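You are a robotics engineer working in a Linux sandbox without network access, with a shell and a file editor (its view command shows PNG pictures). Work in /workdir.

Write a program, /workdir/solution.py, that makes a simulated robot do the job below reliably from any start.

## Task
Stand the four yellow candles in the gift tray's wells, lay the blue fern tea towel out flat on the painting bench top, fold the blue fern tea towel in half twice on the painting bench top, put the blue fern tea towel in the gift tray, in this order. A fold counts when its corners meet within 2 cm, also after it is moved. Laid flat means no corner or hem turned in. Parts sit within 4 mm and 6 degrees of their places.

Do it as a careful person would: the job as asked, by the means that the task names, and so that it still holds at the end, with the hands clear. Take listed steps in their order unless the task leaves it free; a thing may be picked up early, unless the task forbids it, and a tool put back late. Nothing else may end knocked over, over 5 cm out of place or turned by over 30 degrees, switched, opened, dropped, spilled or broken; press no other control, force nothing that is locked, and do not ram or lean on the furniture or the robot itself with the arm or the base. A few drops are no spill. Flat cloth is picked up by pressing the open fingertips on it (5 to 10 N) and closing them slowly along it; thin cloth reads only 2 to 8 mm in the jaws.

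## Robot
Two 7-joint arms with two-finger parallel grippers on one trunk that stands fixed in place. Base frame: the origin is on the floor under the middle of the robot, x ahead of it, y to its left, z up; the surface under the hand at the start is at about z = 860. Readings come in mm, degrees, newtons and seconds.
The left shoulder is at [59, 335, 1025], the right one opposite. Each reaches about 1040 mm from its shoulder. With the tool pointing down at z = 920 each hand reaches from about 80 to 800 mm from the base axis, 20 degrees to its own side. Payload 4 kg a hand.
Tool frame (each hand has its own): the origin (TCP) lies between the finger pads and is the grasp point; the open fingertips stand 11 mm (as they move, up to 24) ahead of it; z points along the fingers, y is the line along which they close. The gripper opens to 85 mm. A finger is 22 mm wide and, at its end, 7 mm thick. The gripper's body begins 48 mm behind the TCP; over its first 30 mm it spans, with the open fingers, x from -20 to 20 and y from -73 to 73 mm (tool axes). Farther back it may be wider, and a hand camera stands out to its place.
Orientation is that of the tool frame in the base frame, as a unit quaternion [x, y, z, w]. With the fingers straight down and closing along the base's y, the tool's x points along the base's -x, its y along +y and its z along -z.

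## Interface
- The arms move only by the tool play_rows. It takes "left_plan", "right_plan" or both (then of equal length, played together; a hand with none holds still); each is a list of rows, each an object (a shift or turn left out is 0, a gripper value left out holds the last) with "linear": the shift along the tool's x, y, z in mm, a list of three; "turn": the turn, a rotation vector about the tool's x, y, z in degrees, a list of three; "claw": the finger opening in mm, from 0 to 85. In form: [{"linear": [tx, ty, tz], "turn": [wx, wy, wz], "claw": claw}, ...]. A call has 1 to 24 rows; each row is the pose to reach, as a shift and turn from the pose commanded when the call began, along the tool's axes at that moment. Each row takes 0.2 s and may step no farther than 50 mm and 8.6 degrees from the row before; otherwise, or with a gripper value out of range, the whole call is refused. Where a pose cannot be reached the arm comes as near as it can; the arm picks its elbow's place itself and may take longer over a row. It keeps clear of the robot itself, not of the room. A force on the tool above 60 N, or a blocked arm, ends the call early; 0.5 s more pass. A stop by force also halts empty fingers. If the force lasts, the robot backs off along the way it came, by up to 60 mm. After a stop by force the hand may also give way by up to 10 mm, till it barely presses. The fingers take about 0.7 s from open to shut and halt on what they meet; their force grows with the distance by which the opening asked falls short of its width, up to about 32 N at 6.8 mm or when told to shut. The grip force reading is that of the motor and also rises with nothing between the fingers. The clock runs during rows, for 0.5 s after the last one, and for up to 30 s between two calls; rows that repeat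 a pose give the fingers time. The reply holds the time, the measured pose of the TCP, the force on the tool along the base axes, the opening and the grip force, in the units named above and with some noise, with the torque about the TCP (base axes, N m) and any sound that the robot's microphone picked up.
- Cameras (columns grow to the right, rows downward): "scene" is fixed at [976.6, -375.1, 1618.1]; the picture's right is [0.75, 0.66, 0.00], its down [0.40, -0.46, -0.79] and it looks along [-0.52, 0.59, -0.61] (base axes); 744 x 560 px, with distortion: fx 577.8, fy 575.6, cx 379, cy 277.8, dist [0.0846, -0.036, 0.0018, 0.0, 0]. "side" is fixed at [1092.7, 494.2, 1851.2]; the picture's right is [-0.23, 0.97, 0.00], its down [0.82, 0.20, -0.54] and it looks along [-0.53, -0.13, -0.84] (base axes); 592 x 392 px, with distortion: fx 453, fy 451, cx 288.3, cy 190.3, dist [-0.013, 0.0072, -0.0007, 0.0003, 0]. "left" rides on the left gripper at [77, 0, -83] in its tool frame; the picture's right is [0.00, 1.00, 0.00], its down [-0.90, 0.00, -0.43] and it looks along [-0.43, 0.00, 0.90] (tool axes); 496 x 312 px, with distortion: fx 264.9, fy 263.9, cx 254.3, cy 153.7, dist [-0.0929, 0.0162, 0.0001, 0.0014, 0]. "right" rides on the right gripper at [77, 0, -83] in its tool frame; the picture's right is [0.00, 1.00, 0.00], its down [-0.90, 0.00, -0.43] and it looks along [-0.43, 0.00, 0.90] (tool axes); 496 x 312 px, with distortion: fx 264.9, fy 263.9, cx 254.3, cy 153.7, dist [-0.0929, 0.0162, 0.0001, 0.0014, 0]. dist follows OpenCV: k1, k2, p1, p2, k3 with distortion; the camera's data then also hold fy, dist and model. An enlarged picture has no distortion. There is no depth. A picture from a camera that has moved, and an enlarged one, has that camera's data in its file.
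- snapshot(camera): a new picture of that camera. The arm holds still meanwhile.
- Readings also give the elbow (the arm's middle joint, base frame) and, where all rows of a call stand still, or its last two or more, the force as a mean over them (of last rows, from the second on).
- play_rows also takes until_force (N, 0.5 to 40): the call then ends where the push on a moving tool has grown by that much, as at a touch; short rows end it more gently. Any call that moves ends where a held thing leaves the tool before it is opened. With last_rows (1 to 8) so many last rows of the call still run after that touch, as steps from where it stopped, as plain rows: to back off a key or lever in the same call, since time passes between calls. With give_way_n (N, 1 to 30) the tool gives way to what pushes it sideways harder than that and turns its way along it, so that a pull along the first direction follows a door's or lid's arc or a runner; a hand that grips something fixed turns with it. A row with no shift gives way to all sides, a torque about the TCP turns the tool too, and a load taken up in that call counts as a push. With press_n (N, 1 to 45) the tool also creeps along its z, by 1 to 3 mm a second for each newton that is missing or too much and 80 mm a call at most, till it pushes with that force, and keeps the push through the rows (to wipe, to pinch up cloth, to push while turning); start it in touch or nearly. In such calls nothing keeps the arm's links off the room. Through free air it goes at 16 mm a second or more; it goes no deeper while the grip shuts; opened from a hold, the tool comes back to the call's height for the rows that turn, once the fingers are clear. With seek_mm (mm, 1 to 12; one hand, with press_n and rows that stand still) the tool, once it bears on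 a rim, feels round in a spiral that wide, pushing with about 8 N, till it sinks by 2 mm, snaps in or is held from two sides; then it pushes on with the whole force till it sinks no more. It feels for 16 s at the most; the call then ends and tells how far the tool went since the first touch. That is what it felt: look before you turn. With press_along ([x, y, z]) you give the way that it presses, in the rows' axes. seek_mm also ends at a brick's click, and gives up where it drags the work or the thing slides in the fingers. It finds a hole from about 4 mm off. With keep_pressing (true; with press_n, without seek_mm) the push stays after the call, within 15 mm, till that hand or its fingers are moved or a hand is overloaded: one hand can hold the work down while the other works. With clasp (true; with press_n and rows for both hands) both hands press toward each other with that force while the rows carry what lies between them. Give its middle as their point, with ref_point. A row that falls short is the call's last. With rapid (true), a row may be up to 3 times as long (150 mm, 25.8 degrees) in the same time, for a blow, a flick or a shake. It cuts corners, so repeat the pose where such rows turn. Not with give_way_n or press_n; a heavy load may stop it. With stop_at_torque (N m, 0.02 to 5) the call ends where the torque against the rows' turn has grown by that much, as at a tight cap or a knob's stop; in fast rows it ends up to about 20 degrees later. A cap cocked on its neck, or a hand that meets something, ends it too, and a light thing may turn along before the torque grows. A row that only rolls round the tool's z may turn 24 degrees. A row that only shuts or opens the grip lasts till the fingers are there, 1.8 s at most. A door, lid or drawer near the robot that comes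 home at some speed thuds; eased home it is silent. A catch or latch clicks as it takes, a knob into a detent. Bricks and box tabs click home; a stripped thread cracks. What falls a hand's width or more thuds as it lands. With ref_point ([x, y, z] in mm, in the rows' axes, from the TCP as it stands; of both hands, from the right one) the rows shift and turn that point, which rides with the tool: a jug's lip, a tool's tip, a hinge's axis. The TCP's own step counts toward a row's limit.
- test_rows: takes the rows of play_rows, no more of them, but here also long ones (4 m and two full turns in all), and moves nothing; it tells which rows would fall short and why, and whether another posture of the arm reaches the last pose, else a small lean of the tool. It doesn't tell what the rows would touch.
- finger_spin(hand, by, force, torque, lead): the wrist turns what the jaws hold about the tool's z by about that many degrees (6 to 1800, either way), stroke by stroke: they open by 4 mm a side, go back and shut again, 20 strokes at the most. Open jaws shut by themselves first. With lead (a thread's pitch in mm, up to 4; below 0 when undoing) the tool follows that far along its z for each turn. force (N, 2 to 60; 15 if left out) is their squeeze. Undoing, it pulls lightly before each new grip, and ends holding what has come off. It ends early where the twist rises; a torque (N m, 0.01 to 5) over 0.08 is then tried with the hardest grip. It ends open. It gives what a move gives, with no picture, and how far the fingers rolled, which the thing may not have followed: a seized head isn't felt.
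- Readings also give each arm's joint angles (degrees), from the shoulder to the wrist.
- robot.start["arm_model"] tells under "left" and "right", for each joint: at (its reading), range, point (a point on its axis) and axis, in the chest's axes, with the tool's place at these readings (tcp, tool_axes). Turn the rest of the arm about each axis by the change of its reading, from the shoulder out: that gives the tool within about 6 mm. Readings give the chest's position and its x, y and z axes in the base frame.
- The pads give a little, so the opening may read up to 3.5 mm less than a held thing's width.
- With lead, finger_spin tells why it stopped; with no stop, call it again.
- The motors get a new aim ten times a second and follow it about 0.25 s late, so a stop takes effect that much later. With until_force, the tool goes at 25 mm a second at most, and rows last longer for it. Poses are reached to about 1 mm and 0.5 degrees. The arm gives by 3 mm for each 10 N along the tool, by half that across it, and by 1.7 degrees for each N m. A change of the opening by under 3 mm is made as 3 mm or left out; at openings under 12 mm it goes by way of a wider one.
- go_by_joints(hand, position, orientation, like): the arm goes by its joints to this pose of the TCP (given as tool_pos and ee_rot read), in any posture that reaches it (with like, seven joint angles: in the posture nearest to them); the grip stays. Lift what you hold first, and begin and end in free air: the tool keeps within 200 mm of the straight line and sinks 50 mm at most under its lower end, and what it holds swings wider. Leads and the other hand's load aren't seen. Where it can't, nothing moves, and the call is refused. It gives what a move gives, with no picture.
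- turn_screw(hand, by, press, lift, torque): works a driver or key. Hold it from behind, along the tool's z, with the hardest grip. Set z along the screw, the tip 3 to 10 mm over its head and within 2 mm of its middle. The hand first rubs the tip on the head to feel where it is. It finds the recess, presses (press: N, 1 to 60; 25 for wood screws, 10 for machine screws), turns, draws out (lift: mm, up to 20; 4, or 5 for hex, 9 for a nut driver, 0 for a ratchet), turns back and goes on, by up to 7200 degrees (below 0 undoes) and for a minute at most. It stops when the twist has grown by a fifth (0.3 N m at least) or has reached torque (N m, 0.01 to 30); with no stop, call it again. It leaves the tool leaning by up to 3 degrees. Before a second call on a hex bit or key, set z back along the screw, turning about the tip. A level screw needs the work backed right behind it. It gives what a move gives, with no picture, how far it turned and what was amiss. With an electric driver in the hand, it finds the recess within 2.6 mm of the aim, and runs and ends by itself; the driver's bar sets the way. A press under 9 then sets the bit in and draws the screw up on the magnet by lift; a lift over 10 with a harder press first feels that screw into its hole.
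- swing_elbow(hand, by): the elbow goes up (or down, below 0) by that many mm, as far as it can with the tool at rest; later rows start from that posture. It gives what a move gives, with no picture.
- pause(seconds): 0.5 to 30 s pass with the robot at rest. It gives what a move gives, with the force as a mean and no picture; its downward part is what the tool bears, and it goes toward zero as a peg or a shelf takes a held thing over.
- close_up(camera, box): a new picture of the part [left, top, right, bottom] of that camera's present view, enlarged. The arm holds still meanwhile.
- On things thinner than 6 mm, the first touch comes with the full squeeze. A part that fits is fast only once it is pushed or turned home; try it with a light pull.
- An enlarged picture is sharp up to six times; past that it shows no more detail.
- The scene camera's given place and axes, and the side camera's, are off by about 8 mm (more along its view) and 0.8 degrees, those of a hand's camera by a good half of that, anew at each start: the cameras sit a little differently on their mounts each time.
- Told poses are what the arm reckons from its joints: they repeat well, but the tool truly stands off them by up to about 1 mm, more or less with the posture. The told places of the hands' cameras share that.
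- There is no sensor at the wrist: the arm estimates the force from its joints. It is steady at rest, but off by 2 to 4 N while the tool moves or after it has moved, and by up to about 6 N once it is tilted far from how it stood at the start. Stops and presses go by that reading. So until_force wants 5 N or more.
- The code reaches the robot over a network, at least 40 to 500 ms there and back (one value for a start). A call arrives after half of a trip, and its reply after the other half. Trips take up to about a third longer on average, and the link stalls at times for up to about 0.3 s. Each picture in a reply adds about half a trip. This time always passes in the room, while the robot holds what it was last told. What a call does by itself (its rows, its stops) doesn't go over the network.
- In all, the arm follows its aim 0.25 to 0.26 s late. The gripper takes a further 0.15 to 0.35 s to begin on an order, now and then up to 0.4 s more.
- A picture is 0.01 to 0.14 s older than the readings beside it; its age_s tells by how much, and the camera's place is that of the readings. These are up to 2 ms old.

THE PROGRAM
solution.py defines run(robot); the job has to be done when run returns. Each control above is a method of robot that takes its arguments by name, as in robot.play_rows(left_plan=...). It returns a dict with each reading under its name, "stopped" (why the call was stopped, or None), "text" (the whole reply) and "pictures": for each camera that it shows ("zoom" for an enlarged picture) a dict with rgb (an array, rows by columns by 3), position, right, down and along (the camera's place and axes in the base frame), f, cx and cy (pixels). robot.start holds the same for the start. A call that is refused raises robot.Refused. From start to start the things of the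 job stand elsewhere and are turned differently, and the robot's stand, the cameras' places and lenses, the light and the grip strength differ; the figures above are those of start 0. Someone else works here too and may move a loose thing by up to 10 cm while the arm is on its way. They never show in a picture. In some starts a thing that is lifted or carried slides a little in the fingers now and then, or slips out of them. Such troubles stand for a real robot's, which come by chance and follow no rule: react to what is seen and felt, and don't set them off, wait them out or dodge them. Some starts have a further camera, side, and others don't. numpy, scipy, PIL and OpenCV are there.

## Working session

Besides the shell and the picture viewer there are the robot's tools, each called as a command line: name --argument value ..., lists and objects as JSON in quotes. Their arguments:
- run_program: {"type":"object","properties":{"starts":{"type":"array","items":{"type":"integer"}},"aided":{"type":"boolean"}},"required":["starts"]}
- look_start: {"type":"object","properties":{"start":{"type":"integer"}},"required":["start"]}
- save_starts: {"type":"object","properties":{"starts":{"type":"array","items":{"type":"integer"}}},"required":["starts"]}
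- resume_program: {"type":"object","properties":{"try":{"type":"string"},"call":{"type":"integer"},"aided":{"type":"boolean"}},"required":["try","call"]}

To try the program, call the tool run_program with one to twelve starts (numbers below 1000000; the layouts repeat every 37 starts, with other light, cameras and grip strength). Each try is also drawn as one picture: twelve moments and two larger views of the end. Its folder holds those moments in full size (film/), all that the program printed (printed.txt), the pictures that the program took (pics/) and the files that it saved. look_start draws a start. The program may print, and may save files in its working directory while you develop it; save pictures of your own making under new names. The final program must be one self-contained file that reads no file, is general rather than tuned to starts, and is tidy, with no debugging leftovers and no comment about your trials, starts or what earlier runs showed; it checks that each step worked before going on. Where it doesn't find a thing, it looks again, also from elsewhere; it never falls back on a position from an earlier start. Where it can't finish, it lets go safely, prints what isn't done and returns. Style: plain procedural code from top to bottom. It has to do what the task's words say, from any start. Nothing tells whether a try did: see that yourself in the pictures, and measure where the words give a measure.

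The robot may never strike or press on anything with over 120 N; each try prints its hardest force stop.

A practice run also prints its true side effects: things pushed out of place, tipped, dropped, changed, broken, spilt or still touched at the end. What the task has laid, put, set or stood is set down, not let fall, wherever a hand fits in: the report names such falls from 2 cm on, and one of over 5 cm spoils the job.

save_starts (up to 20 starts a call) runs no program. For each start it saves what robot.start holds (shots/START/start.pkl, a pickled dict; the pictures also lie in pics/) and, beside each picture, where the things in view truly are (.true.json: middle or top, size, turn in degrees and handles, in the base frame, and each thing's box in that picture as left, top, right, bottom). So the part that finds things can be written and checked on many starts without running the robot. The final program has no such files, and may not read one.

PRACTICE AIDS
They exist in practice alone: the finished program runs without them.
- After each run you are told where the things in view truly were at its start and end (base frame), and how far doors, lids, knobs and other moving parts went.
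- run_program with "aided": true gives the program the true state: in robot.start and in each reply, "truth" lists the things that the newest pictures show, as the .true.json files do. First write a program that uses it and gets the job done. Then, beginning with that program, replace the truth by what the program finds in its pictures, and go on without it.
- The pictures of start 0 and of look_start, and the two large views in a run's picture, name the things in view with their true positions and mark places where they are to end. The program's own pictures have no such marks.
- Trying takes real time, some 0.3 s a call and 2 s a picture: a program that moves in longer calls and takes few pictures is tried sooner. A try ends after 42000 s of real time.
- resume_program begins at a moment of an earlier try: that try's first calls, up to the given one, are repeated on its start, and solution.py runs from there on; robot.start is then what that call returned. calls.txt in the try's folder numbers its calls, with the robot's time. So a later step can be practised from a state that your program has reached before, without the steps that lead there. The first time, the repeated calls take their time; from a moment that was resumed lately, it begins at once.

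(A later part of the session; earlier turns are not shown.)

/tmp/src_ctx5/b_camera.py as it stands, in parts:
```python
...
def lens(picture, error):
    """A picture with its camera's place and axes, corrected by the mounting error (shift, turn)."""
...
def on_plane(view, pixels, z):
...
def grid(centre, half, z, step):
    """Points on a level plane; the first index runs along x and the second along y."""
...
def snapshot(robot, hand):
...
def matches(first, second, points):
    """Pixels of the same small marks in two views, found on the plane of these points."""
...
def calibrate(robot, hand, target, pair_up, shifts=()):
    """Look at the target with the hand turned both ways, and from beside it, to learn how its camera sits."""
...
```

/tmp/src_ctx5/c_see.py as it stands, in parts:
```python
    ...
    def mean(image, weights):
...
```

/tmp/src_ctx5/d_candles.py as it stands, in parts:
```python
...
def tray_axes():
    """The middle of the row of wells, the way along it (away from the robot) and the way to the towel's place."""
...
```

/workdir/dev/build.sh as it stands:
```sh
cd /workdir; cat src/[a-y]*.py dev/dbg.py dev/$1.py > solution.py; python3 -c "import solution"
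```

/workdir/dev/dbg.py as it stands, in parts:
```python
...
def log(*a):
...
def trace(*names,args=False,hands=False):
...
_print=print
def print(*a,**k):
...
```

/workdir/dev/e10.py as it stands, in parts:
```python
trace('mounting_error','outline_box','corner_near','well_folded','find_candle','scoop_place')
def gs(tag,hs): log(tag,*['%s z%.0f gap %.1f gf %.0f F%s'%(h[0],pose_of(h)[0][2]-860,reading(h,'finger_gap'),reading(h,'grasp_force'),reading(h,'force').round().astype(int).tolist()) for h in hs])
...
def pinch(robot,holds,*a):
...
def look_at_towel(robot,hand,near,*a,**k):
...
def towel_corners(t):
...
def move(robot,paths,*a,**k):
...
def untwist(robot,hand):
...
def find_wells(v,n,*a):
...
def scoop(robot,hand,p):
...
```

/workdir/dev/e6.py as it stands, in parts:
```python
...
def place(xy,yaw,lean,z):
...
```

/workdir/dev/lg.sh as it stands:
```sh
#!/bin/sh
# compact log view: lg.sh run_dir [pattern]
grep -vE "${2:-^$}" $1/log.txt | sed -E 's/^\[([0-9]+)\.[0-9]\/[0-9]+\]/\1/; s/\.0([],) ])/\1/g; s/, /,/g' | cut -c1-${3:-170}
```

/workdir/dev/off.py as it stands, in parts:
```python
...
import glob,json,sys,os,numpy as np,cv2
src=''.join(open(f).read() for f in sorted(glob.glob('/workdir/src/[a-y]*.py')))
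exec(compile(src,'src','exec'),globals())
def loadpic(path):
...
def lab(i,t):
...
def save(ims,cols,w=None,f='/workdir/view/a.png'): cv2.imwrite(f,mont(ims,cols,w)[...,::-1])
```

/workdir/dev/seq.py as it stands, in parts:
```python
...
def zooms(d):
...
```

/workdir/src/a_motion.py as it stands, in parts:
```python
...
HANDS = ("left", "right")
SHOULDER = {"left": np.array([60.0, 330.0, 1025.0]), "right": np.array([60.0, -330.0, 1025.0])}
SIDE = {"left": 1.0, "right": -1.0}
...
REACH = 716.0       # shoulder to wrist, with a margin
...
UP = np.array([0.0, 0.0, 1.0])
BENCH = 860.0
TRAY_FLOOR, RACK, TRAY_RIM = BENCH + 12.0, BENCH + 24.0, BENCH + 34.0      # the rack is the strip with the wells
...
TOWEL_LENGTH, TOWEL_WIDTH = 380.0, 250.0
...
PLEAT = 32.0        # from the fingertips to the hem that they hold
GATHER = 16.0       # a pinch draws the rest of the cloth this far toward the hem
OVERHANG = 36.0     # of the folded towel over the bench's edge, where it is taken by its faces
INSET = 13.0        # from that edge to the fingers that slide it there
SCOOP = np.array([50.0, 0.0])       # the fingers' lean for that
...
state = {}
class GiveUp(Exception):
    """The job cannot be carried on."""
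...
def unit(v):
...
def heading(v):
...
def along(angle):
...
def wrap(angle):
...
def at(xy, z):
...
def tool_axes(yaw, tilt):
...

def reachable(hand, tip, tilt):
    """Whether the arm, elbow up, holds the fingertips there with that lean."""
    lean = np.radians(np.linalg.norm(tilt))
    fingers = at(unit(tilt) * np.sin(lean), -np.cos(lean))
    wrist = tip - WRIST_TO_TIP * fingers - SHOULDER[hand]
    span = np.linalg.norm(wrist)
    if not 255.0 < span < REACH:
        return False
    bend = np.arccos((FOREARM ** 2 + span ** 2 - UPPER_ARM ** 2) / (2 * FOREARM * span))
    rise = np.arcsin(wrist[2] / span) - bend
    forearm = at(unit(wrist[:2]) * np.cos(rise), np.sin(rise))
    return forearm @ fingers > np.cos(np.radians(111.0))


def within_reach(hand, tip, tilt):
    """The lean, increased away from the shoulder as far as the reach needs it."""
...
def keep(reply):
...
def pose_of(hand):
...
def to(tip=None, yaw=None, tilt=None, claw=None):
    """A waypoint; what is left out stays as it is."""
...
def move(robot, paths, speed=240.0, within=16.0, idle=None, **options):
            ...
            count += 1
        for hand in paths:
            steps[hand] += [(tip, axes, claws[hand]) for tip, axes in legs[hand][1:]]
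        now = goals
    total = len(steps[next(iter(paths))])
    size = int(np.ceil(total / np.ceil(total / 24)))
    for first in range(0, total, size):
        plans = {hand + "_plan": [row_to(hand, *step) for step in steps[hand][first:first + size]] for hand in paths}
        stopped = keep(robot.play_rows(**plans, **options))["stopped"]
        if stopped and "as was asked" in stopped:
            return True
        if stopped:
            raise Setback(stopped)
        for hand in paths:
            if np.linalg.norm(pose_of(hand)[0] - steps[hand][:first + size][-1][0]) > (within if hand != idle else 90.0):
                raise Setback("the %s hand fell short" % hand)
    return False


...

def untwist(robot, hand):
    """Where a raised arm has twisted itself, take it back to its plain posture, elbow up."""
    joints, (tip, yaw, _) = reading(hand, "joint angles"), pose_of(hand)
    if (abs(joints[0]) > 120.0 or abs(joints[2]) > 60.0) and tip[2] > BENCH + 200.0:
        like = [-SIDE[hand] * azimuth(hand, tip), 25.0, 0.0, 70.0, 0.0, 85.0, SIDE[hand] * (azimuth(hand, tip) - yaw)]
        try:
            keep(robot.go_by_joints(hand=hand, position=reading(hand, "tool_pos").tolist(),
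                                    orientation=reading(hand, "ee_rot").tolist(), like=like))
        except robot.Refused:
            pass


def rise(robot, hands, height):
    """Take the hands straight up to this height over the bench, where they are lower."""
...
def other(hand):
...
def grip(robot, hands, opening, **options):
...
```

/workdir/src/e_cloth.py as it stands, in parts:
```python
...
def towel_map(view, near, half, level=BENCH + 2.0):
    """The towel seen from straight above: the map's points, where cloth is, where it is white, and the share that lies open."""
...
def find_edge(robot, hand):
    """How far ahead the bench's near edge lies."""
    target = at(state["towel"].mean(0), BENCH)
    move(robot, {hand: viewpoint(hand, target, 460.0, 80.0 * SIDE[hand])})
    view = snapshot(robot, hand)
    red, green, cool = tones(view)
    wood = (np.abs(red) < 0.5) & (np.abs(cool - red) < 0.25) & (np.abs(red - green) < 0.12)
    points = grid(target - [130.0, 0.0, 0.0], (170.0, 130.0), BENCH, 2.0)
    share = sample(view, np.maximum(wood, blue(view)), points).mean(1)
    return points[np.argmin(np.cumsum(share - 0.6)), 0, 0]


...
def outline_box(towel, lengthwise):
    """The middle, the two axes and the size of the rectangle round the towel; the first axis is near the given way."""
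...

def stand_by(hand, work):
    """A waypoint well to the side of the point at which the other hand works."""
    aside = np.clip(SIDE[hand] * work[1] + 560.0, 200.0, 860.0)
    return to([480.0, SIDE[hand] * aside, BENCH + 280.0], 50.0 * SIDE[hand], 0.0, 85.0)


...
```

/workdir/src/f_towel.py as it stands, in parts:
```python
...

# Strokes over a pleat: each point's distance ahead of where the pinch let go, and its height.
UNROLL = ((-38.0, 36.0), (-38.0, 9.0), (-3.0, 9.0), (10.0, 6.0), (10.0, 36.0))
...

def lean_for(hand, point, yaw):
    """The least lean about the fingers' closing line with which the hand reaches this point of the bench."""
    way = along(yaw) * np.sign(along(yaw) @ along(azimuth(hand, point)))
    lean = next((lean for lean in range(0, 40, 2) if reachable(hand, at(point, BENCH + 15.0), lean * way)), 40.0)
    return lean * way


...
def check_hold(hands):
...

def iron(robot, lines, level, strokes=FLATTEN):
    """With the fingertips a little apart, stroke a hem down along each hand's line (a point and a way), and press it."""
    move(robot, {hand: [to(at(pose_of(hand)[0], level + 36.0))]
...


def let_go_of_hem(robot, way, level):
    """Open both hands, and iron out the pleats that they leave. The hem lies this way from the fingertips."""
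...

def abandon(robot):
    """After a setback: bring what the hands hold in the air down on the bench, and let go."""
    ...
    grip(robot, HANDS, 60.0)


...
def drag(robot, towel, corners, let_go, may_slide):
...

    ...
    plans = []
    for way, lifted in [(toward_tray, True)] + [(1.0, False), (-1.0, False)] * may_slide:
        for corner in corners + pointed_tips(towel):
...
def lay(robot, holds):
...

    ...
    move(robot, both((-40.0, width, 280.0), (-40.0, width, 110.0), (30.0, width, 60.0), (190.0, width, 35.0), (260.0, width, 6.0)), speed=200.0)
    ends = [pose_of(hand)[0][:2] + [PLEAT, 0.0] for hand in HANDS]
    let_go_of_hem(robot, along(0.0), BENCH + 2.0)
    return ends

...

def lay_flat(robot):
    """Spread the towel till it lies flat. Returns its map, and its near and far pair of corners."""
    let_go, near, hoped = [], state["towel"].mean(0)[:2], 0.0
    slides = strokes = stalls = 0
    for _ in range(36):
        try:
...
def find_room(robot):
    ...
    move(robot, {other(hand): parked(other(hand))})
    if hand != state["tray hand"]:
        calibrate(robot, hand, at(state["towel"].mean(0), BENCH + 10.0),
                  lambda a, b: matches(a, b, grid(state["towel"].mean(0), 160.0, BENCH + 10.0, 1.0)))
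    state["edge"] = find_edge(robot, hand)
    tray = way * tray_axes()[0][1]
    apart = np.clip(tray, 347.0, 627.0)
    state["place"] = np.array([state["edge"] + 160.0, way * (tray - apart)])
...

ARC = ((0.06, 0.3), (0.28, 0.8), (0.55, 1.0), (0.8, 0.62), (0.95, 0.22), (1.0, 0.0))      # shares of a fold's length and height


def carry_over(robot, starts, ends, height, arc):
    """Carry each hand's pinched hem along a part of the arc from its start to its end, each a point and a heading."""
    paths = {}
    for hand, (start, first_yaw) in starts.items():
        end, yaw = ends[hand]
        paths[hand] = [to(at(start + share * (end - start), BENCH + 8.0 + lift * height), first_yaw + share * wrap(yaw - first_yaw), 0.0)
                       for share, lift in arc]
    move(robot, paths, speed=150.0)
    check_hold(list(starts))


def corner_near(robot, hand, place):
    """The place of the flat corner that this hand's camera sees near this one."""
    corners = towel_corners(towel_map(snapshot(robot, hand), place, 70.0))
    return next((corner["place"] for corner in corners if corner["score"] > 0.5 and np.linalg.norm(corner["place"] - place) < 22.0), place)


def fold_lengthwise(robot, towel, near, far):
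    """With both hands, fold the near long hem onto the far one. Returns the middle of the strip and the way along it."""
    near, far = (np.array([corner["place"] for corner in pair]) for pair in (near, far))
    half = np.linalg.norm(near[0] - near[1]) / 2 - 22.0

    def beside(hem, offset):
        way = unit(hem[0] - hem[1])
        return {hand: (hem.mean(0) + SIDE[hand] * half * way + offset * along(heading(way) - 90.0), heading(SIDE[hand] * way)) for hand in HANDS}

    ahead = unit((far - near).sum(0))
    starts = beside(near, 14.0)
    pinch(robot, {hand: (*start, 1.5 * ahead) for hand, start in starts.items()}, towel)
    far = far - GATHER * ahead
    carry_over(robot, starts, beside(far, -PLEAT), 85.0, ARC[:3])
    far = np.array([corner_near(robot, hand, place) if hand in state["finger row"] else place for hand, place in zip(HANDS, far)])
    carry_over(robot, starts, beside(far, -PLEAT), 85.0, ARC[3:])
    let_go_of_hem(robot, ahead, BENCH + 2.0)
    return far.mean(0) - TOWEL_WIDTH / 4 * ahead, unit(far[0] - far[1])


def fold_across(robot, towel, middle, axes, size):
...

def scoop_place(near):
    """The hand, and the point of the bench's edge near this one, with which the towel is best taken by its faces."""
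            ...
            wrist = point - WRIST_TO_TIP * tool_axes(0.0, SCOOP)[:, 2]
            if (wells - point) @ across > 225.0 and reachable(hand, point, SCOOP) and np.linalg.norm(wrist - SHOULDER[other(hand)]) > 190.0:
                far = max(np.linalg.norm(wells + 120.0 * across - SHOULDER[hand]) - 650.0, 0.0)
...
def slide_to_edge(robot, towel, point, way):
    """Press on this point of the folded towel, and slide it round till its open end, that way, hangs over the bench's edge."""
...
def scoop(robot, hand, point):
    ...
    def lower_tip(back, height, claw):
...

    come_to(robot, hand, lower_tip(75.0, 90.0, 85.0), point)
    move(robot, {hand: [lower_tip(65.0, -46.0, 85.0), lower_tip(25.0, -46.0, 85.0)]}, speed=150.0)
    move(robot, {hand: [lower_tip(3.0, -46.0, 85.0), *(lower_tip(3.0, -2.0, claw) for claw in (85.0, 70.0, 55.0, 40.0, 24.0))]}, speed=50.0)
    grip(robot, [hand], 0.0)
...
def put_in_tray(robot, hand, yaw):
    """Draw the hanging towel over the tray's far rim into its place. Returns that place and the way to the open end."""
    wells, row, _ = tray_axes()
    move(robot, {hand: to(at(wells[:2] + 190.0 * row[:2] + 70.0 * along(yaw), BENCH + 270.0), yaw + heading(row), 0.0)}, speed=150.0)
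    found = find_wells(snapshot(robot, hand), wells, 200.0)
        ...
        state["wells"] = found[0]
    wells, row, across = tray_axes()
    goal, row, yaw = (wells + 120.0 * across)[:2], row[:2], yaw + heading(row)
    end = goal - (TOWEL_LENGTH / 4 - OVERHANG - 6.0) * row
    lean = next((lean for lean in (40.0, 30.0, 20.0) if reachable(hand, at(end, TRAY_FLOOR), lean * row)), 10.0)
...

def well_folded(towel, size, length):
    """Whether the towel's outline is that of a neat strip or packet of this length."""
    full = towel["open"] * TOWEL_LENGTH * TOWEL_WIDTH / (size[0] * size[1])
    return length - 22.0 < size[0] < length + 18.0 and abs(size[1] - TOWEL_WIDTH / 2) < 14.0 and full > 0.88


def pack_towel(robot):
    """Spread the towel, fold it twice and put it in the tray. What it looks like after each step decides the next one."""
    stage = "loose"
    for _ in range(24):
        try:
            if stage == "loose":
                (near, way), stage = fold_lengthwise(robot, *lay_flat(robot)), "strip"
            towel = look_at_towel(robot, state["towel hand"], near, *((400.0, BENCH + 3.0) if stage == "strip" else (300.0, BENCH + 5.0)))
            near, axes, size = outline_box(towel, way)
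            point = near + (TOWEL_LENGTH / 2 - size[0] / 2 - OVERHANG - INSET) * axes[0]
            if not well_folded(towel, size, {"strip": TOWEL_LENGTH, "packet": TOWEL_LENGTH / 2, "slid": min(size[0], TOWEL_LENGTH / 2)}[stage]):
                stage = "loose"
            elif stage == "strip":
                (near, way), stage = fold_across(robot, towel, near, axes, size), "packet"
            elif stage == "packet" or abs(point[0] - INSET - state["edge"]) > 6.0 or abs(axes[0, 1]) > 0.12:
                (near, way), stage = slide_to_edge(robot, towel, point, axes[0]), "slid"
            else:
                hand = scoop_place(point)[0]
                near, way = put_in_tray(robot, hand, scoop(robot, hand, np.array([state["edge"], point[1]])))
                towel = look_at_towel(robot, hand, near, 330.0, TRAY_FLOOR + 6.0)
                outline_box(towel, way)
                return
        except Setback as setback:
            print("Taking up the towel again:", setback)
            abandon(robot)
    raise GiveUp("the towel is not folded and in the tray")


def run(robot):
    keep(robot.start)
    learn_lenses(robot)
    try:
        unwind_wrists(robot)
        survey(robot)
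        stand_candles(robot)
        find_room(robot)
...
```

View /workdir/view/a.png

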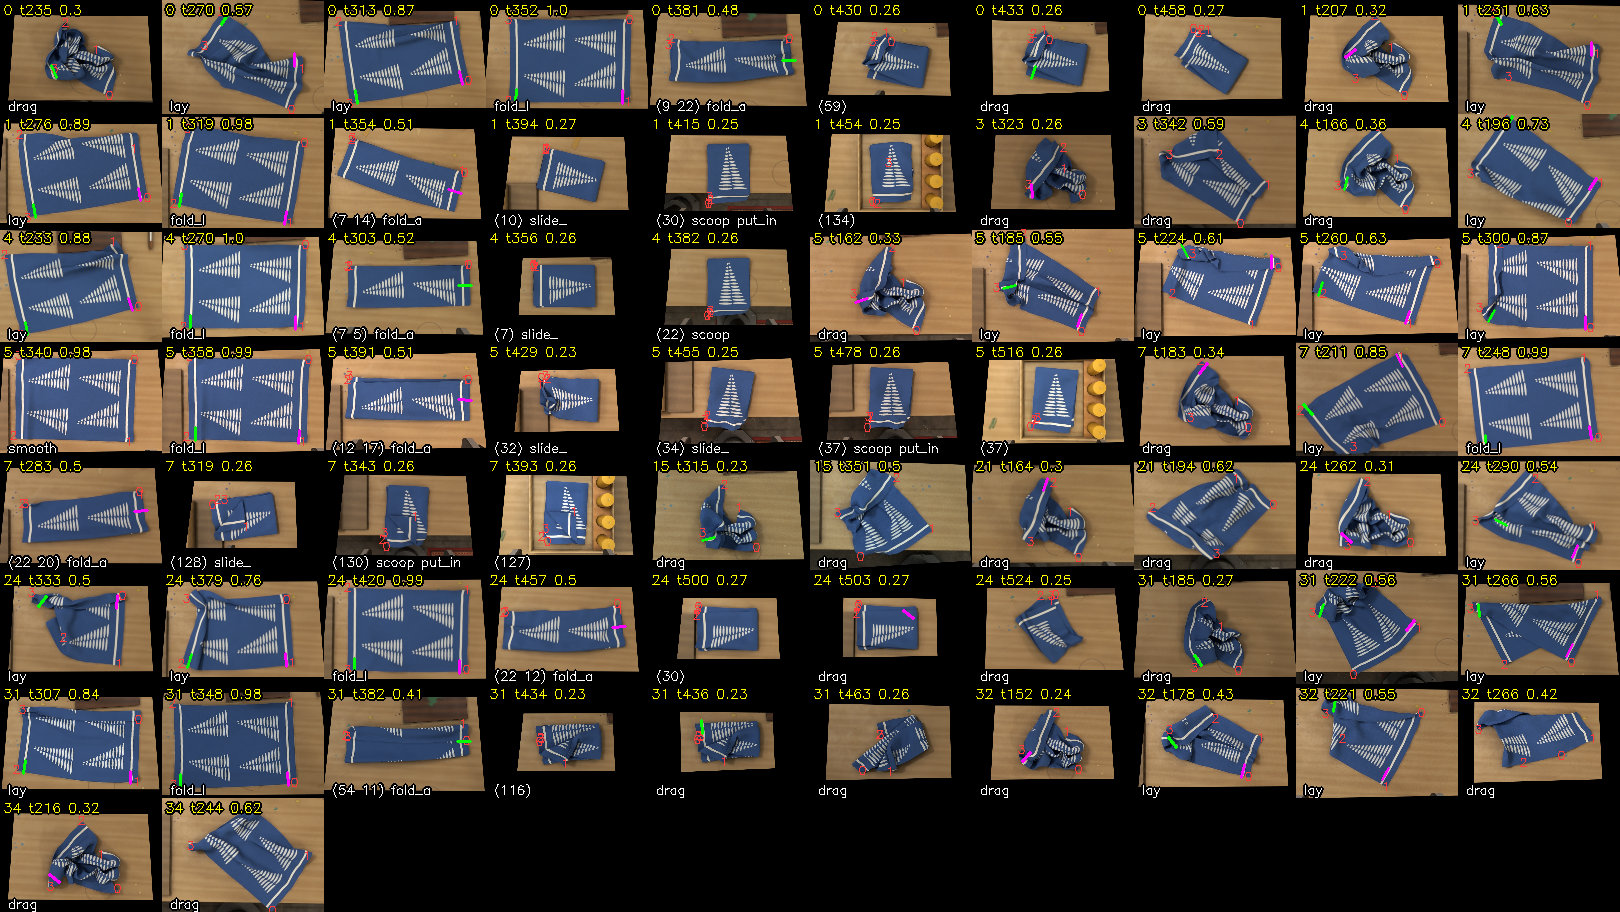

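```bash
cd /workdir && cat > dev/fv.py <<'EOF'
# fv.py run... : strips and packets, raw zoom pictures
exec(open('/workdir/dev/seq.py').read().split("if __name__")[0])
ims=[]; n=int(os.environ.get('K',2))
for d in sys.argv[1:]:
    z=[(f,k) for f,k in zooms(d) if k.get('level',862)>862.5][:n]
    for f,k in z:
        im=cv2.imread(f)[...,::-1]; im=cv2.resize(im,(int(os.environ.get('W',400)),int(int(os.environ.get('W',400))*.63)),interpolation=cv2.INTER_AREA)
        ims.append(lab(im,'%s t%s %s'%(d[-7:],k['t'],k['note'])))
        print(d[-7:],k['t'],k['Q'])
save(ims,int(os.environ.get('N',4)))
EOF
python3 dev/fv.py $(for s in 0 1 4 5 7 24 31; do echo runs/036_start$s; done); for s in 0 7 24 31; do sh dev/lg.sh runs/036_start$s "^$" 200| grep -B3 -A8 "DO fold_l" | grep -vE "seen \[\(.*\),\(.*\),\(" | cut -c1-150; done
```

```text
_start0 381 [[594, -145, 869], [591, -137, 872], [595, 219, 861], [575, 229, 863]]
_start0 430 [[580, 205, 869], [610, 220, 861], [597, 255, 861], [582, 264, 863]]
_start1 354 [[615, -612, 865], [619, -606, 867], [715, -264, 877], [722, -266, 865]]
_start1 394 [[728, -219, 871], [730, -219, 870], [723, -216, 865], [727, -217, 861]]
_start4 303 [[631, -88, 869], [630, -82, 872], [625, 283, 864], [624, 288, 864]]
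_start4 356 [[627, 290, 865], [627, 289, 864], [623, 286, 862], [621, 290, 862]]
_start5 391 [[730, -242, 868], [729, -231, 873], [729, 135, 863], [744, 127, 861]]
_start5 429 [[746, 178, 887], [727, 179, 861], [743, 159, 865], [754, 164, 861]]
_start7 283 [[774, -294, 879], [764, -301, 861], [736, 68, 861], [739, 60, 879]]
_start7 319 [[707, 142, 869], [637, 35, 865], [721, 126, 861], [722, 105, 865]]
start24 457 [[715, -239, 862], [695, -248, 861], [685, 114, 861], [690, 106, 869]]
start24 500 [[694, 146, 871], [671, 150, 875], [666, 150, 861], [685, 147, 863]]
start31 382 [[542, -132, 864], [595, -124, 863], [558, 243, 864], [556, 236, 872]]
start31 434 [[540, 276, 870], [471, 195, 893], [551, 273, 861], [548, 268, 864]]
352 SEE area 1.008 right [-0.3,1.5,-1.8,0.4,0,0.2] level 862.0
352 corners [[591,-145,870],[338,-141,866],[340,231,867],[591,231,872]] open 1 top 874.0
352 DO fold_lengthwise
352 pinch {left:([354.5,207.7],89.46),right:([351.4,-122.5],-90.54)}
361   shut l z2 gap 2.3 gf 32 F[0,0,10] r z1 gap 2.3 gf 31 F[-2,-1,11]
363   seen [([577,225],1)]
363 corner_near -> [577.4,225.1]
363   seen [([581,-142],1)]
363 corner_near -> [581.1,-142.4]
381 SEE area 0.482 right [-0.3,1.5,-1.8,0.4,0,0.2] level 863.0
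381 corners [[594,-145,869],[591,-137,872],[595,219,861],[575,229,863]] open 0.48 top 879.0
248 SEE area 0.996 right [-0.5,-1.4,-5.4,-0,-0,-0] level 862.0
248 corners [[524,-348,862],[774,-305,861],[738,56,861],[498,17,872]] open 0.99 top 874.0
248 DO fold_lengthwise
248 pinch {left:([509.6,0.6],94.94),right:([537.7,-324.3],-85.06)}
262   shut l z1 gap 2.4 gf 30 F[0,1,9] r z2 gap 2.7 gf 6 F[1,-2,10]
264   seen [([725,62],1)]
264 corner_near -> [725.1,61.7]
264   seen [([753,-305],1)]
264 corner_near -> [753.5,-304.6]
283 SEE area 0.503 right [-0.5,-1.4,-5.4,-0,-0,-0] level 863.0
283 corners [[774,-294,879],[764,-301,861],[736,68,861],[739,60,879]] open 0.5 top 882.0
420 SEE area 0.998 right [4,-0.4,1.7,-0.2,0.2,0.1] level 862.0
420 corners [[441,-256,865],[692,-259,870],[696,113,869],[441,115,861]] open 0.99 top 874.0
420 DO fold_lengthwise
420 pinch {left:([455.4,93],89.24),right:([451,-233.5],-90.76)}
431   shut l z1 gap 3 gf 25 F[-1,-1,10] r z1 gap 3 gf 7 F[1,3,8]
434   seen [([681,111],1)]
434 corner_near -> [680.5,111.1]
434   seen [([671,-262],1)]
434 corner_near -> [670.9,-262.4]
457 SEE area 0.485 right [4,-0.4,1.7,-0.2,0.2,0.1] level 863.0
457 corners [[715,-239,862],[695,-248,861],[685,114,861],[690,106,869]] open 0.5 top 879.0
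348 SEE area 0.996 right [5.3,-5.2,-5.4,-0.7,-0.1,-0.2] level 862.0
348 corners [[344,-151,862],[594,-141,872],[591,228,866],[338,224,870]] open 0.98 top 874.0
348 DO fold_lengthwise
348 pinch {left:([348.5,204.1],91.32),right:([356.1,-129.1],-88.68)}
359   shut l z1 gap 10.1 gf 21 F[0,-3,9] r z1 gap 2.5 gf 21 F[1,0,9]
361   seen [([553,243],1)]
361 corner_near -> [573.6,229.2]
361   seen [([581,-127],0.96)]
361 corner_near -> [580.7,-126.9]
382 SEE area 0.410 right [5.3,-5.2,-5.4,-0.7,-0.1,-0.2] level 863.0
382 corners [[542,-132,864],[595,-124,863],[558,243,864],[556,236,872]] open 0.41 top 879.0
```

View /workdir/view/a.png

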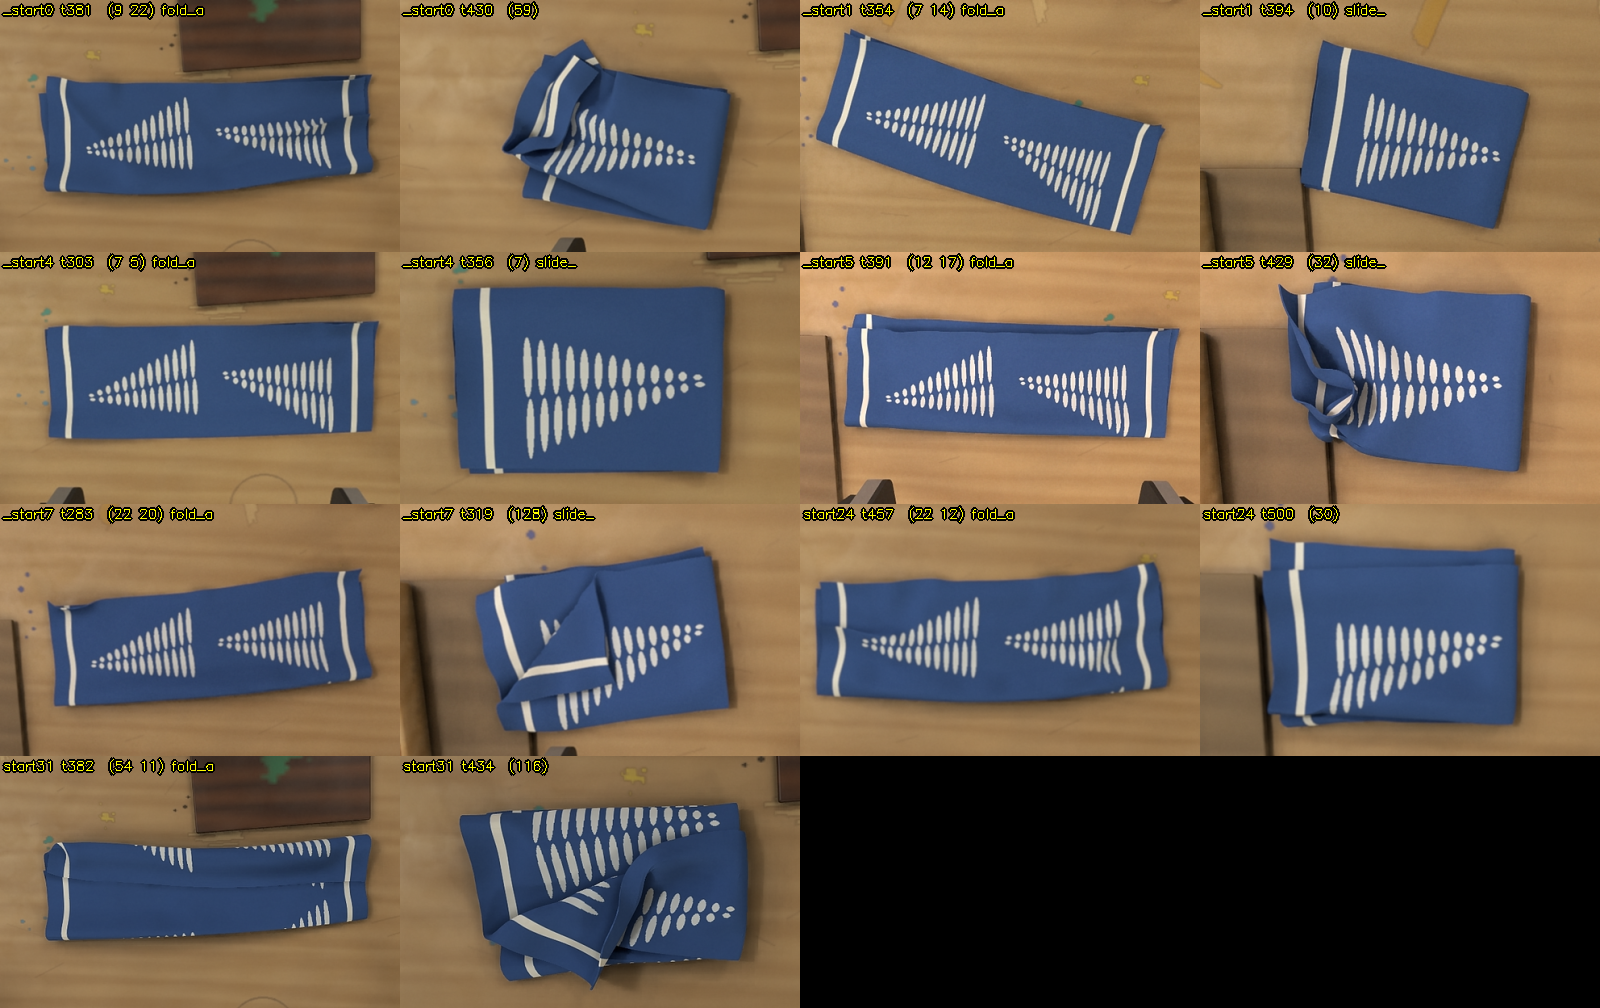

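```bash
cd /workdir && for s in 1 5 7 4; do grep -A3 "DO slide" runs/036_start$s/log.txt | grep -E "corners|scoop_p" | cut -c1-140; grep -B7 "DO scoop" runs/036_start$s/log.txt | grep -E "corners|outline" | cut -c1-170; done; python3 - <<'EOF'
import glob,cv2,numpy as np,sys
sys.path.insert(0,'dev'); from mont import mont
ims=[]
for s in (1,5,7):
    fs=[f for f in sorted(glob.glob('runs/036_start%d/pics/*.png'%s)) if 'zoom' not in f]
    ims.append(cv2.imread(fs[-2]))
cv2.imwrite('view/a.png',np.hstack(ims))
EOF
```

```text
[394.2/1688] scoop_place -> (right,[348.6, -587.5])
[415.3/1837] corners [[319, -526, 852], [321, -524, 851], [332, -530, 834], [340, -527, 830]] open 0.25 top 874.0
[415.3/1837] corners [[319, -526, 852], [321, -524, 851], [332, -530, 834], [340, -527, 830]] open 0.25 top 874.0
[415.3/1837] outline_box -> ([412.2, -585.3],[[-1.0, -0.02], [-0.02, 1.0]],[184.2, 131.7])
[429.0/2108] scoop_place -> (left,[447.8, 42.6])
[455.5/2245] corners [[422, 121, 867], [449, 110, 862], [454, 111, 865], [442, 120, 857]] open 0.25 top 879.0
[455.5/2245] scoop_place -> (left,[447.8, 40.1])
[478.8/2318] corners [[414, 111, 859], [442, 101, 854], [447, 103, 863], [448, 107, 846]] open 0.26 top 879.0
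[478.8/2318] corners [[414, 111, 859], [442, 101, 854], [447, 103, 863], [448, 107, 846]] open 0.26 top 879.0
[478.8/2318] outline_box -> ([504.8, 42.1],[[-1.0, 0.05], [0.05, 1.0]],[189.5, 132.7])
[319.0/1320] scoop_place -> (left,[450.6, -12.1])
[343.5/1455] corners [[417, 48, 855], [510, -42, 865], [438, 63, 852], [461, 54, 864]] open 0.26 top 880.0
[343.5/1455] corners [[417, 48, 855], [510, -42, 865], [438, 63, 852], [461, 54, 864]] open 0.26 top 880.0
[343.5/1455] outline_box -> ([509.3, -9.6],[[-1.0, 0.05], [0.05, 1.0]],[194.4, 134.5])
[356.8/1547] scoop_place -> (left,[348.1, 81.6])
[382.9/1659] corners [[320, 147, 844], [324, 146, 838], [330, 142, 836], [334, 139, 829]] open 0.26 top 873.0
[382.9/1659] corners [[320, 147, 844], [324, 146, 838], [330, 142, 836], [334, 139, 829]] open 0.26 top 873.0
[382.9/1659] outline_box -> ([409.2, 84.6],[[-1.0, -0.02], [-0.02, 1.0]],[178.9, 133.0])
```

View /workdir/view/a.png

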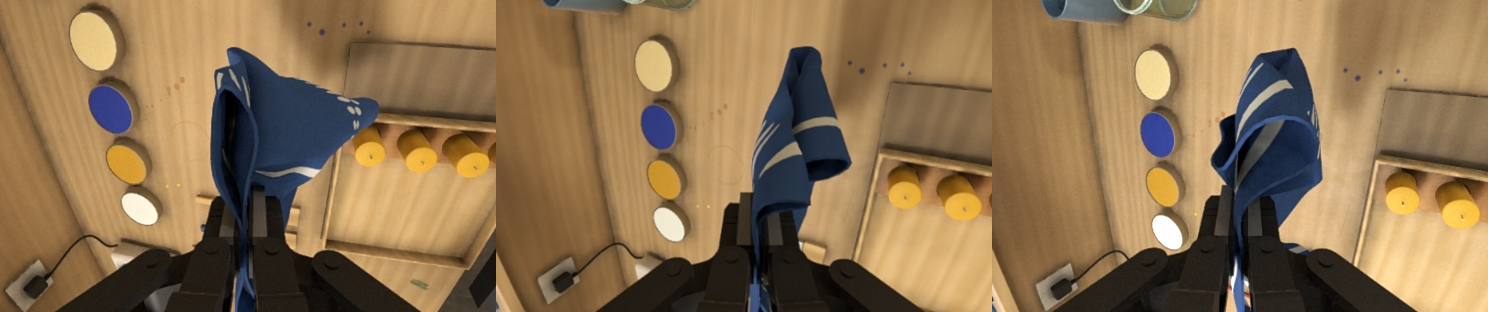

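```bash
cd /workdir && cat > dev/ed.py <<'EOF'
A,B,C,D,E,F=['/workdir/src/'+n+'.py' for n in ('a_motion','b_camera','c_see','d_candles','e_cloth','f_towel')]
def sub(f,a,b):
    s=open(f).read(); assert s.count(a)==1,(f,s.count(a),a[:60]); open(f,'w').write(s.replace(a,b))
def cut(f,start,end,new):
    s=open(f).read(); i=s.index(start); j=s.index(end,i) if end else len(s); open(f,'w').write(s[:i]+new+s[j:])
EOF
python3 - <<'EOF'
exec(open('/workdir/dev/ed.py').read())
sub(A,'OVERHANG = 36.0 ','OVERHANG = 30.0 ')
sub(A,'GATHER = 16.0       # a pinch draws the rest of the cloth this far toward the hem\n','GATHER = 12.0       # a pinch draws the rest of the cloth this far toward the hem\n')
sub(A,'def reachable(hand, tip, tilt):','def reachable(hand, tip, tilt, nearest=0.0):')
sub(A,'    if not 255.0 < span < REACH:','    if not max(nearest, 110.0) < span < REACH:')
sub(A,'''        stopped = keep(robot.play_rows(**plans, **options))["stopped"]
''','''        try:
            stopped = keep(robot.play_rows(**plans, **options))["stopped"]
        except robot.Refused as refusal:
            stopped = str(refusal)
''')
sub(D,'''        view = snapshot(robot, hand)
        found = find_wells(view, middle)''','''        untwist(robot, hand)
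        view = snapshot(robot, hand)
        found = find_wells(view, middle)''')
cut(F,'# Strokes over a pleat','def lean_for','''# Strokes over a pleat: each point's distance ahead of where the pinch let go, its height, and the fingers' opening.
UNROLL = ((0.0, 36.0, 50.0), (-38.0, 36.0, 16.0), (-38.0, 9.0, 16.0), (-3.0, 9.0, 16.0), (10.0, 6.0, 16.0), (10.0, 36.0, 16.0))
FLATTEN = ((-20.0, 36.0, 16.0), (-20.0, 13.0, 16.0), (3.0, 10.0, 16.0), (15.0, 3.0, 16.0))
WIPE = ((10.0, 9.0, 30.0), (30.0, 7.0, 30.0), (42.0, 3.0, 30.0))


''')
cut(F,'def iron(','def abandon','''def iron(robot, lines, level, strokes):
    """Stroke a hem down along each hand's line (a point and a way), and press it."""
    paths = {hand: [] for hand in lines}
    for hand, (point, way) in lines.items():
        for ahead, height, claw in strokes:
            tip = at(point + ahead * way, level + height)
            slopes = np.abs(tool_axes(pose_of(hand)[1], within_reach(hand, tip, np.zeros(2)))[2, :2])
            paths[hand].append(to(tip + slopes @ [11.0, claw / 2 + 7.0] * UP, None, 0.0, claw))
    move(robot, paths, speed=70.0)
    keep(robot.play_rows(**{hand + "_plan": [{}] * 5 for hand in lines}, press_n=8.0))


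''')
sub(F,'''    ends = [pose_of(hand)[0][:2] + [PLEAT, 0.0] for hand in HANDS]
    let_go_of_hem(robot, along(0.0), BENCH + 2.0)
    return ends''','''    tips = {hand: pose_of(hand)[0][:2] + [0.0, 5.0 * SIDE[hand]] for hand in HANDS}
    grip(robot, HANDS, 50.0)
    iron(robot, {hand: (tip, along(0.0)) for hand, tip in tips.items()}, BENCH + 1.0, UNROLL + FLATTEN)
    return [tip + [PLEAT, 0.0] for tip in tips.values()]''')
sub(F,'[(1.0, False), (-1.0, False)] * may_slide:','([(1.0, False), (-1.0, False)] if may_slide else []):')
sub(F,'def lay_flat(robot):','def lay_flat(robot, slides):')
sub(F,'    slides = strokes = stalls = 0\n','    strokes = stalls = 0\n')
sub(F,'''    if hand != state["tray hand"]:
        calibrate(robot, hand, at(state["towel"].mean(0), BENCH + 10.0),
                  lambda a, b: matches(a, b, grid(state["towel"].mean(0), 160.0, BENCH + 10.0, 1.0)))
''','''    if hand != state["tray hand"]:
        calibrate(robot, hand, at(state["towel"].mean(0), BENCH + 10.0),
                  lambda a, b: matches(a, b, grid(state["towel"].mean(0), 160.0, BENCH + 10.0, 1.0)))
''')
sub(F,'np.clip(tray, 347.0, 627.0)','np.clip(tray, 355.0, 627.0)')
cut(F,'ARC = (','def scoop_place','''ARC = ((0.06, 0.3), (0.28, 0.8), (0.55, 1.0), (0.8, 0.62), (0.95, 0.22), (1.0, 0.0))      # shares of a fold's length and height


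def over_arc(starts, ends, way, low, height, arc):
    """Each hand's waypoints along a part of the arc from its start to its end, each a point and a heading.

    The hands come down leaning into the fold, so that the hem falls forward from them."""
    return {hand: [to(at(start + share * (ends[hand][0] - start), low + lift * height),
                      yaw + share * wrap(ends[hand][1] - yaw), -25.0 * share * way) for share, lift in arc]
            for hand, (start, yaw) in starts.items()}


def lay_down(robot, paths, way, level):
    """Follow the paths to the end of a fold, let go, and wipe the hem flat. Returns the lines that were wiped."""
    move(robot, paths, speed=150.0)
    check_hold(list(paths))
    lines = {hand: (pose_of(hand)[0][:2], way) for hand in paths}
    grip(robot, list(paths), 30.0)
    iron(robot, lines, level, WIPE)
    return lines


def corner_near(robot, hand, place):
    """The place of the flat corner that this hand's camera sees near this one."""
    corners = towel_corners(towel_map(snapshot(robot, hand), place, 80.0))
    return next((corner["place"] for corner in corners if corner["score"] > 0.5 and np.linalg.norm(corner["place"] - place) < 35.0), place)


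def fold_lengthwise(robot, towel, near, far):
    """With both hands, draw the towel nearer and fold its near long hem onto the far one. Returns the strip's middle and its way."""
    near, far = (np.array([corner["place"] for corner in pair]) for pair in (near, far))
    half = np.linalg.norm(near[0] - near[1]) / 2 - 22.0

    def beside(hem, offset):
        way = unit(hem[0] - hem[1])
        return {hand: (hem.mean(0) + SIDE[hand] * half * way + offset * along(heading(way) - 90.0), heading(SIDE[hand] * way)) for hand in HANDS}

    ahead = unit((far - near).sum(0))
    holds = {hand: (*start, 1.5 * ahead) for hand, start in beside(near, 14.0).items()}
    pinch(robot, holds, towel)
    far = far - max(far[:, 0].min() - state["edge"] - 165.0, GATHER) * ahead
    starts = beside(far, PLEAT - TOWEL_WIDTH)
    paths = over_arc(starts, beside(far, -PLEAT), ahead, BENCH + 13.0, 80.0, ARC[:3])
    move(robot, {hand: [to(at(holds[hand][0], BENCH + 30.0)), *paths[hand]] for hand in HANDS}, speed=120.0)
    check_hold(HANDS)
    far = np.array([corner_near(robot, hand, place) for hand, place in zip(HANDS, far)])
    lay_down(robot, over_arc(starts, beside(far, -PLEAT), ahead, BENCH + 13.0, 80.0, ARC[3:]), ahead, BENCH + 2.0)
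    return far.mean(0) - TOWEL_WIDTH / 4 * ahead, unit(far[0] - far[1])


def fold_across(robot, towel, ends):
    """Fold the strip's end that is nearer to the tray onto its other end. Returns the middle and the way to the open end."""
    first, second = sorted(ends, key=lambda end: -end["place"] @ state["tray side"][:2])
    point, way = first["place"] - 14.0 * first["out"], second["out"]
    end = second["place"] - (GATHER + PLEAT) * way
    hand = min(HANDS, key=lambda hand: np.linalg.norm([point, end] - SHOULDER[hand][:2], axis=1).max())
    side = 90.0 * np.sign(way[1])
    start = point, heading(-first["out"]) - side
    pinch(robot, {hand: (*start, -2.5 * first["out"])}, towel)
    move(robot, {other(hand): stand_by(other(hand), max(point, end, key=lambda place: -SIDE[hand] * place[1]))}, idle=other(hand))
    end = lay_down(robot, over_arc({hand: start}, {hand: (end, heading(way) - side)}, way, BENCH + 16.0, 120.0, ARC), way, BENCH + 5.0)[hand][0]
    rise(robot, [hand], 40.0)
    iron(robot, {hand: (end + (TOWEL_WIDTH / 4 - 13.0) * along(heading(way) - side), way)}, BENCH + 6.0, FLATTEN)
    return end + (PLEAT - TOWEL_LENGTH / 4) * way, way


''')
sub(F,'and reachable(hand, point, SCOOP) and','and reachable(hand, point, SCOOP, 270.0) and')
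sub(F,'lower_tip(3.0, -46.0, 85.0), *(lower_tip(3.0, -2.0, claw)','lower_tip(2.0, -44.0, 85.0), *(lower_tip(2.0, -2.0, claw)')
sub(F,'[lower_tip(65.0, -46.0, 85.0), lower_tip(25.0, -46.0, 85.0)]','[lower_tip(60.0, -44.0, 85.0), lower_tip(25.0, -44.0, 85.0)]')
sub(F,'lower_tip(75.0, 90.0, 85.0)','lower_tip(65.0, 90.0, 85.0)')
cut(F,'    wells, row, _ = tray_axes()\n    move(robot, {hand: to(at(wells[:2] + 190','    wells, row, across = tray_axes()\n    goal','')
sub(F,'end = goal - (TOWEL_LENGTH / 4 - OVERHANG - 6.0) * row','end = goal - (TOWEL_LENGTH / 4 - OVERHANG - 8.0) * row')
cut(F,'def well_folded','def run(','''def well_folded(towel, size, length):
    """Whether the towel's outline is that of a neat strip or packet of this length."""
    full = towel["open"] * TOWEL_LENGTH * TOWEL_WIDTH / (size[0] * size[1])
    return length - 22.0 < size[0] < length + 18.0 and abs(size[1] - TOWEL_WIDTH / 2) < 16.0 and full > 0.88


def pack_towel(robot):
    """Spread the towel, fold it twice and put it in the tray. What it looks like after each step decides the next one."""
    stage = "crumpled"
    for _ in range(24):
        try:
            if stage in ("crumpled", "spoilt"):
                flat, stage = lay_flat(robot, 2 * (stage == "spoilt")), "crumpled"
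                (near, way), stage = fold_lengthwise(robot, *flat), "strip"
            towel = look_at_towel(robot, state["towel hand"], near, *((400.0, BENCH + 3.0) if stage == "strip" else (300.0, BENCH + 5.0)))
            near, axes, size = outline_box(towel, way)
            ends = [striped_end(towel, near + side * size[0] / 2 * axes[0], side * axes[0]) for side in ((1.0, -1.0) if stage == "strip" else (1.0,))]
            point = near + (TOWEL_LENGTH / 2 - size[0] / 2 - OVERHANG - INSET) * axes[0]
            if not well_folded(towel, size, {"strip": TOWEL_LENGTH, "packet": TOWEL_LENGTH / 2, "slid": min(size[0], TOWEL_LENGTH / 2)}[stage]):
                stage = "spoilt"
            elif stage == "strip":
                (near, way), stage = fold_across(robot, towel, ends), "packet"
            elif stage == "packet" or abs(point[0] - INSET - state["edge"]) > 6.0 or abs(axes[0, 1]) > 0.12:
                (near, way), stage = slide_to_edge(robot, towel, point, axes[0]), "slid"
            else:
                hand = scoop_place(point)[0]
                near, way = put_in_tray(robot, hand, scoop(robot, hand, np.array([state["edge"], point[1]])))
                towel = look_at_towel(robot, hand, near, 330.0, TRAY_FLOOR + 6.0)
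                near, axes, size = outline_box(towel, way)
                striped_end(towel, near + size[0] / 2 * axes[0], axes[0])
                return
        except Setback as setback:
            print("Taking up the towel again:", setback)
            abandon(robot)
    raise GiveUp("the towel is not folded and in the tray")


''')
sub(E,'def stand_by','''def striped_end(towel, place, out):
    """The folded towel's end near this place: its middle, the way out, and how its stripe lies."""
    depth = (place - towel["points"]) @ out
    stripe = towel["points"][towel["white"] & (depth < 42.0)] - place
    if len(stripe) < 100:
        return {"place": place, "out": out, "bend": 99.0, "span": 0.0, "hem": 0.0}
    for limit in (12.0, 8.0):
        line = np.polyfit(stripe @ [-out[1], out[0]], stripe @ out, 1)
        misses = np.abs(np.polyval(line, stripe @ [-out[1], out[0]]) - stripe @ out)
        bend, stripe = np.percentile(misses, 98), stripe[misses < max(limit, np.median(misses))]
    axes = np.array([along(heading(out) - np.degrees(np.arctan(line[0])) + side) for side in (0.0, 90.0)])
    cloth = (towel["points"][towel["cloth"] & (depth < 60.0)] - place) @ axes.T
    middle = np.percentile(cloth[:, 1], [1, 99]).mean()
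    outermost = np.percentile(cloth[np.abs(cloth[:, 1] - middle) < 25.0, 0], 99) if np.any(np.abs(cloth[:, 1] - middle) < 25.0) else 0.0
    return {"place": place + [outermost, middle] @ axes, "out": axes[0], "bend": bend, "span": np.ptp(stripe @ axes[1]),
            "hem": outermost - np.mean(stripe @ axes[0])}


def stand_by''')
# dev harness
s=open('/workdir/dev/e10.py').read()
s=s.replace("trace('mounting_error',","trace('striped_end','mounting_error',")
s+='''
_run=run
def run(robot):
    import traceback
    try: _run(robot)
    except Exception: log('CRASH',traceback.format_exc()[-700:]); _print('CRASH')
_pit=put_in_tray
def put_in_tray(robot,hand,yaw):
    snapshot(robot,hand); return _pit(robot,hand,yaw)
_lf=lay_flat
def lay_flat(robot,slides):
    if state['reading']['t']>state.get('limit',1e9): raise GiveUp('late')
    return _lf(robot,slides)
'''
open('/workdir/dev/e10.py','w').write(s)
open('/workdir/dev/e11.py','w').write('''exec(open('/workdir/dev/e10.py').read())
# only the candles that lie in the towel's way
state['limit']=330
_lc=loose_candles
def loose_candles(view,free):
    m,_,across=tray_axes(); r=[s for s in _lc(view,free) if (m-s)@across>140]
    if not r: raise StopIteration
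    return r
_stc=stand_candles
def stand_candles(robot):
    try: _stc(robot)
    except StopIteration: pass
''')
EOF
sh dev/build.sh e11 && cat > dev/k7.py <<'EOF'
exec(open('/workdir/dev/seq.py').read().split("if __name__")[0])
def tmap(f,k):
    v=lens(loadpic(f),k['err']); H,W=v['rgb'].shape[:2]; c=on_plane(v,[[W/2,H/2]],BENCH)[0][:2]
    return towel_map(v,c,(200,260),k['level'])
if __name__=='__main__':
  for d in sys.argv[1:]:
    for f,k in zooms(d):
        if k['level']<862.5: continue
        t=tmap(f,k); q=np.array(k['Q'])[:,:2]; strip=k['level']==863; c=t['points'][t['cloth']].mean(0)
        way=np.array([0,1.]) if strip else q.mean(0)-c
        m,ax,sz=outline_box(t,way)
        es=[striped_end(t,m+s*sz[0]/2*ax[0],s*ax[0]) for s in ((1,-1) if strip else (1,))]
        print(d[-7:],k['t'],k['note'][:22].ljust(22),sz.round(),'%.2f'%(t['open']*95000/sz.prod()),['b%.1f s%.0f h%.1f a%.0f'%(e['bend'],e['span'],e['hem'],(wrap(heading(e['out'])-heading(ax[0]))+90)%180-90) for e in es])
EOF
python3 dev/k7.py runs/036_start{0,1,4,5,7,24,31}
```

```text
_start0 381  (9 22) fold_a         [386. 134.] 0.89 ['b6.4 s129 h26.1 a-3', 'b7.8 s111 h23.2 a7']
_start0 430  (59)                  [148. 198.] 0.81 ['b10.2 s46 h15.7 a38']
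_start1 354  (7 14) fold_a         [381. 135.] 0.92 ['b4.7 s126 h20.4 a-4', 'b4.1 s127 h21.4 a3']
_start1 394  (10) slide_           [191. 131.] 0.98 ['b4.1 s130 h22.9 a0']
_start1 415  (30) scoop put_in     [185. 132.] 0.96 ['b3.1 s125 h17.2 a1']
_start1 454  (134)                 [187. 132.] 0.94 ['b3.9 s120 h22.9 a-2']
_start4 303  (7 5) fold_a          [383. 130.] 0.97 ['b5.1 s129 h20.4 a-2', 'b4.0 s125 h21.2 a2']
_start4 356  (7) slide_            [193. 131.] 0.99 ['b3.9 s130 h23.6 a-0']
_start4 382  (22) scoop            [179. 133.] 0.96 ['b14.0 s122 h28.6 a15']
_start5 391  (12 17) fold_a        [386. 131.] 0.96 ['b5.8 s129 h20.4 a-3', 'b4.7 s124 h23.9 a5']
_start5 429  (32) slide_           [189. 134.] 0.88 ['b9.4 s108 h21.2 a13']
_start5 455  (34) slide_           [190. 133.] 0.93 ['b11.4 s112 h20.9 a2']
_start5 478  (37) scoop put_in     [189. 132.] 0.95 ['b11.5 s111 h21.6 a3']
_start5 516  (37)                  [197. 134.] 0.96 ['b4.6 s123 h21.3 a-2']
_start7 283  (22 20) fold_a        [392. 133.] 0.92 ['b6.0 s120 h20.3 a-6', 'b6.2 s128 h23.0 a4']
_start7 319  (128) slide_          [197. 132.] 0.95 ['b11.3 s122 h22.2 a2']
_start7 343  (130) scoop put_in    [194. 135.] 0.92 ['b12.2 s115 h21.3 a4']
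_start7 393  (127)                 [195. 133.] 0.96 ['b10.5 s129 h21.8 a1']
start24 457  (22 12) fold_a        [379. 135.] 0.90 ['b6.4 s119 h25.4 a-10', 'b6.9 s129 h20.4 a3']
start24 500  (30)                  [195. 140.] 0.92 ['b6.3 s136 h22.4 a1']
start31 382  (54 11) fold_a        [386. 112.] 0.90 ['b5.4 s111 h22.6 a-6', 'b5.3 s97 h20.0 a1']
start31 434  (116)                 [203. 128.] 0.85 ['b5.6 s118 h25.1 a9']
```

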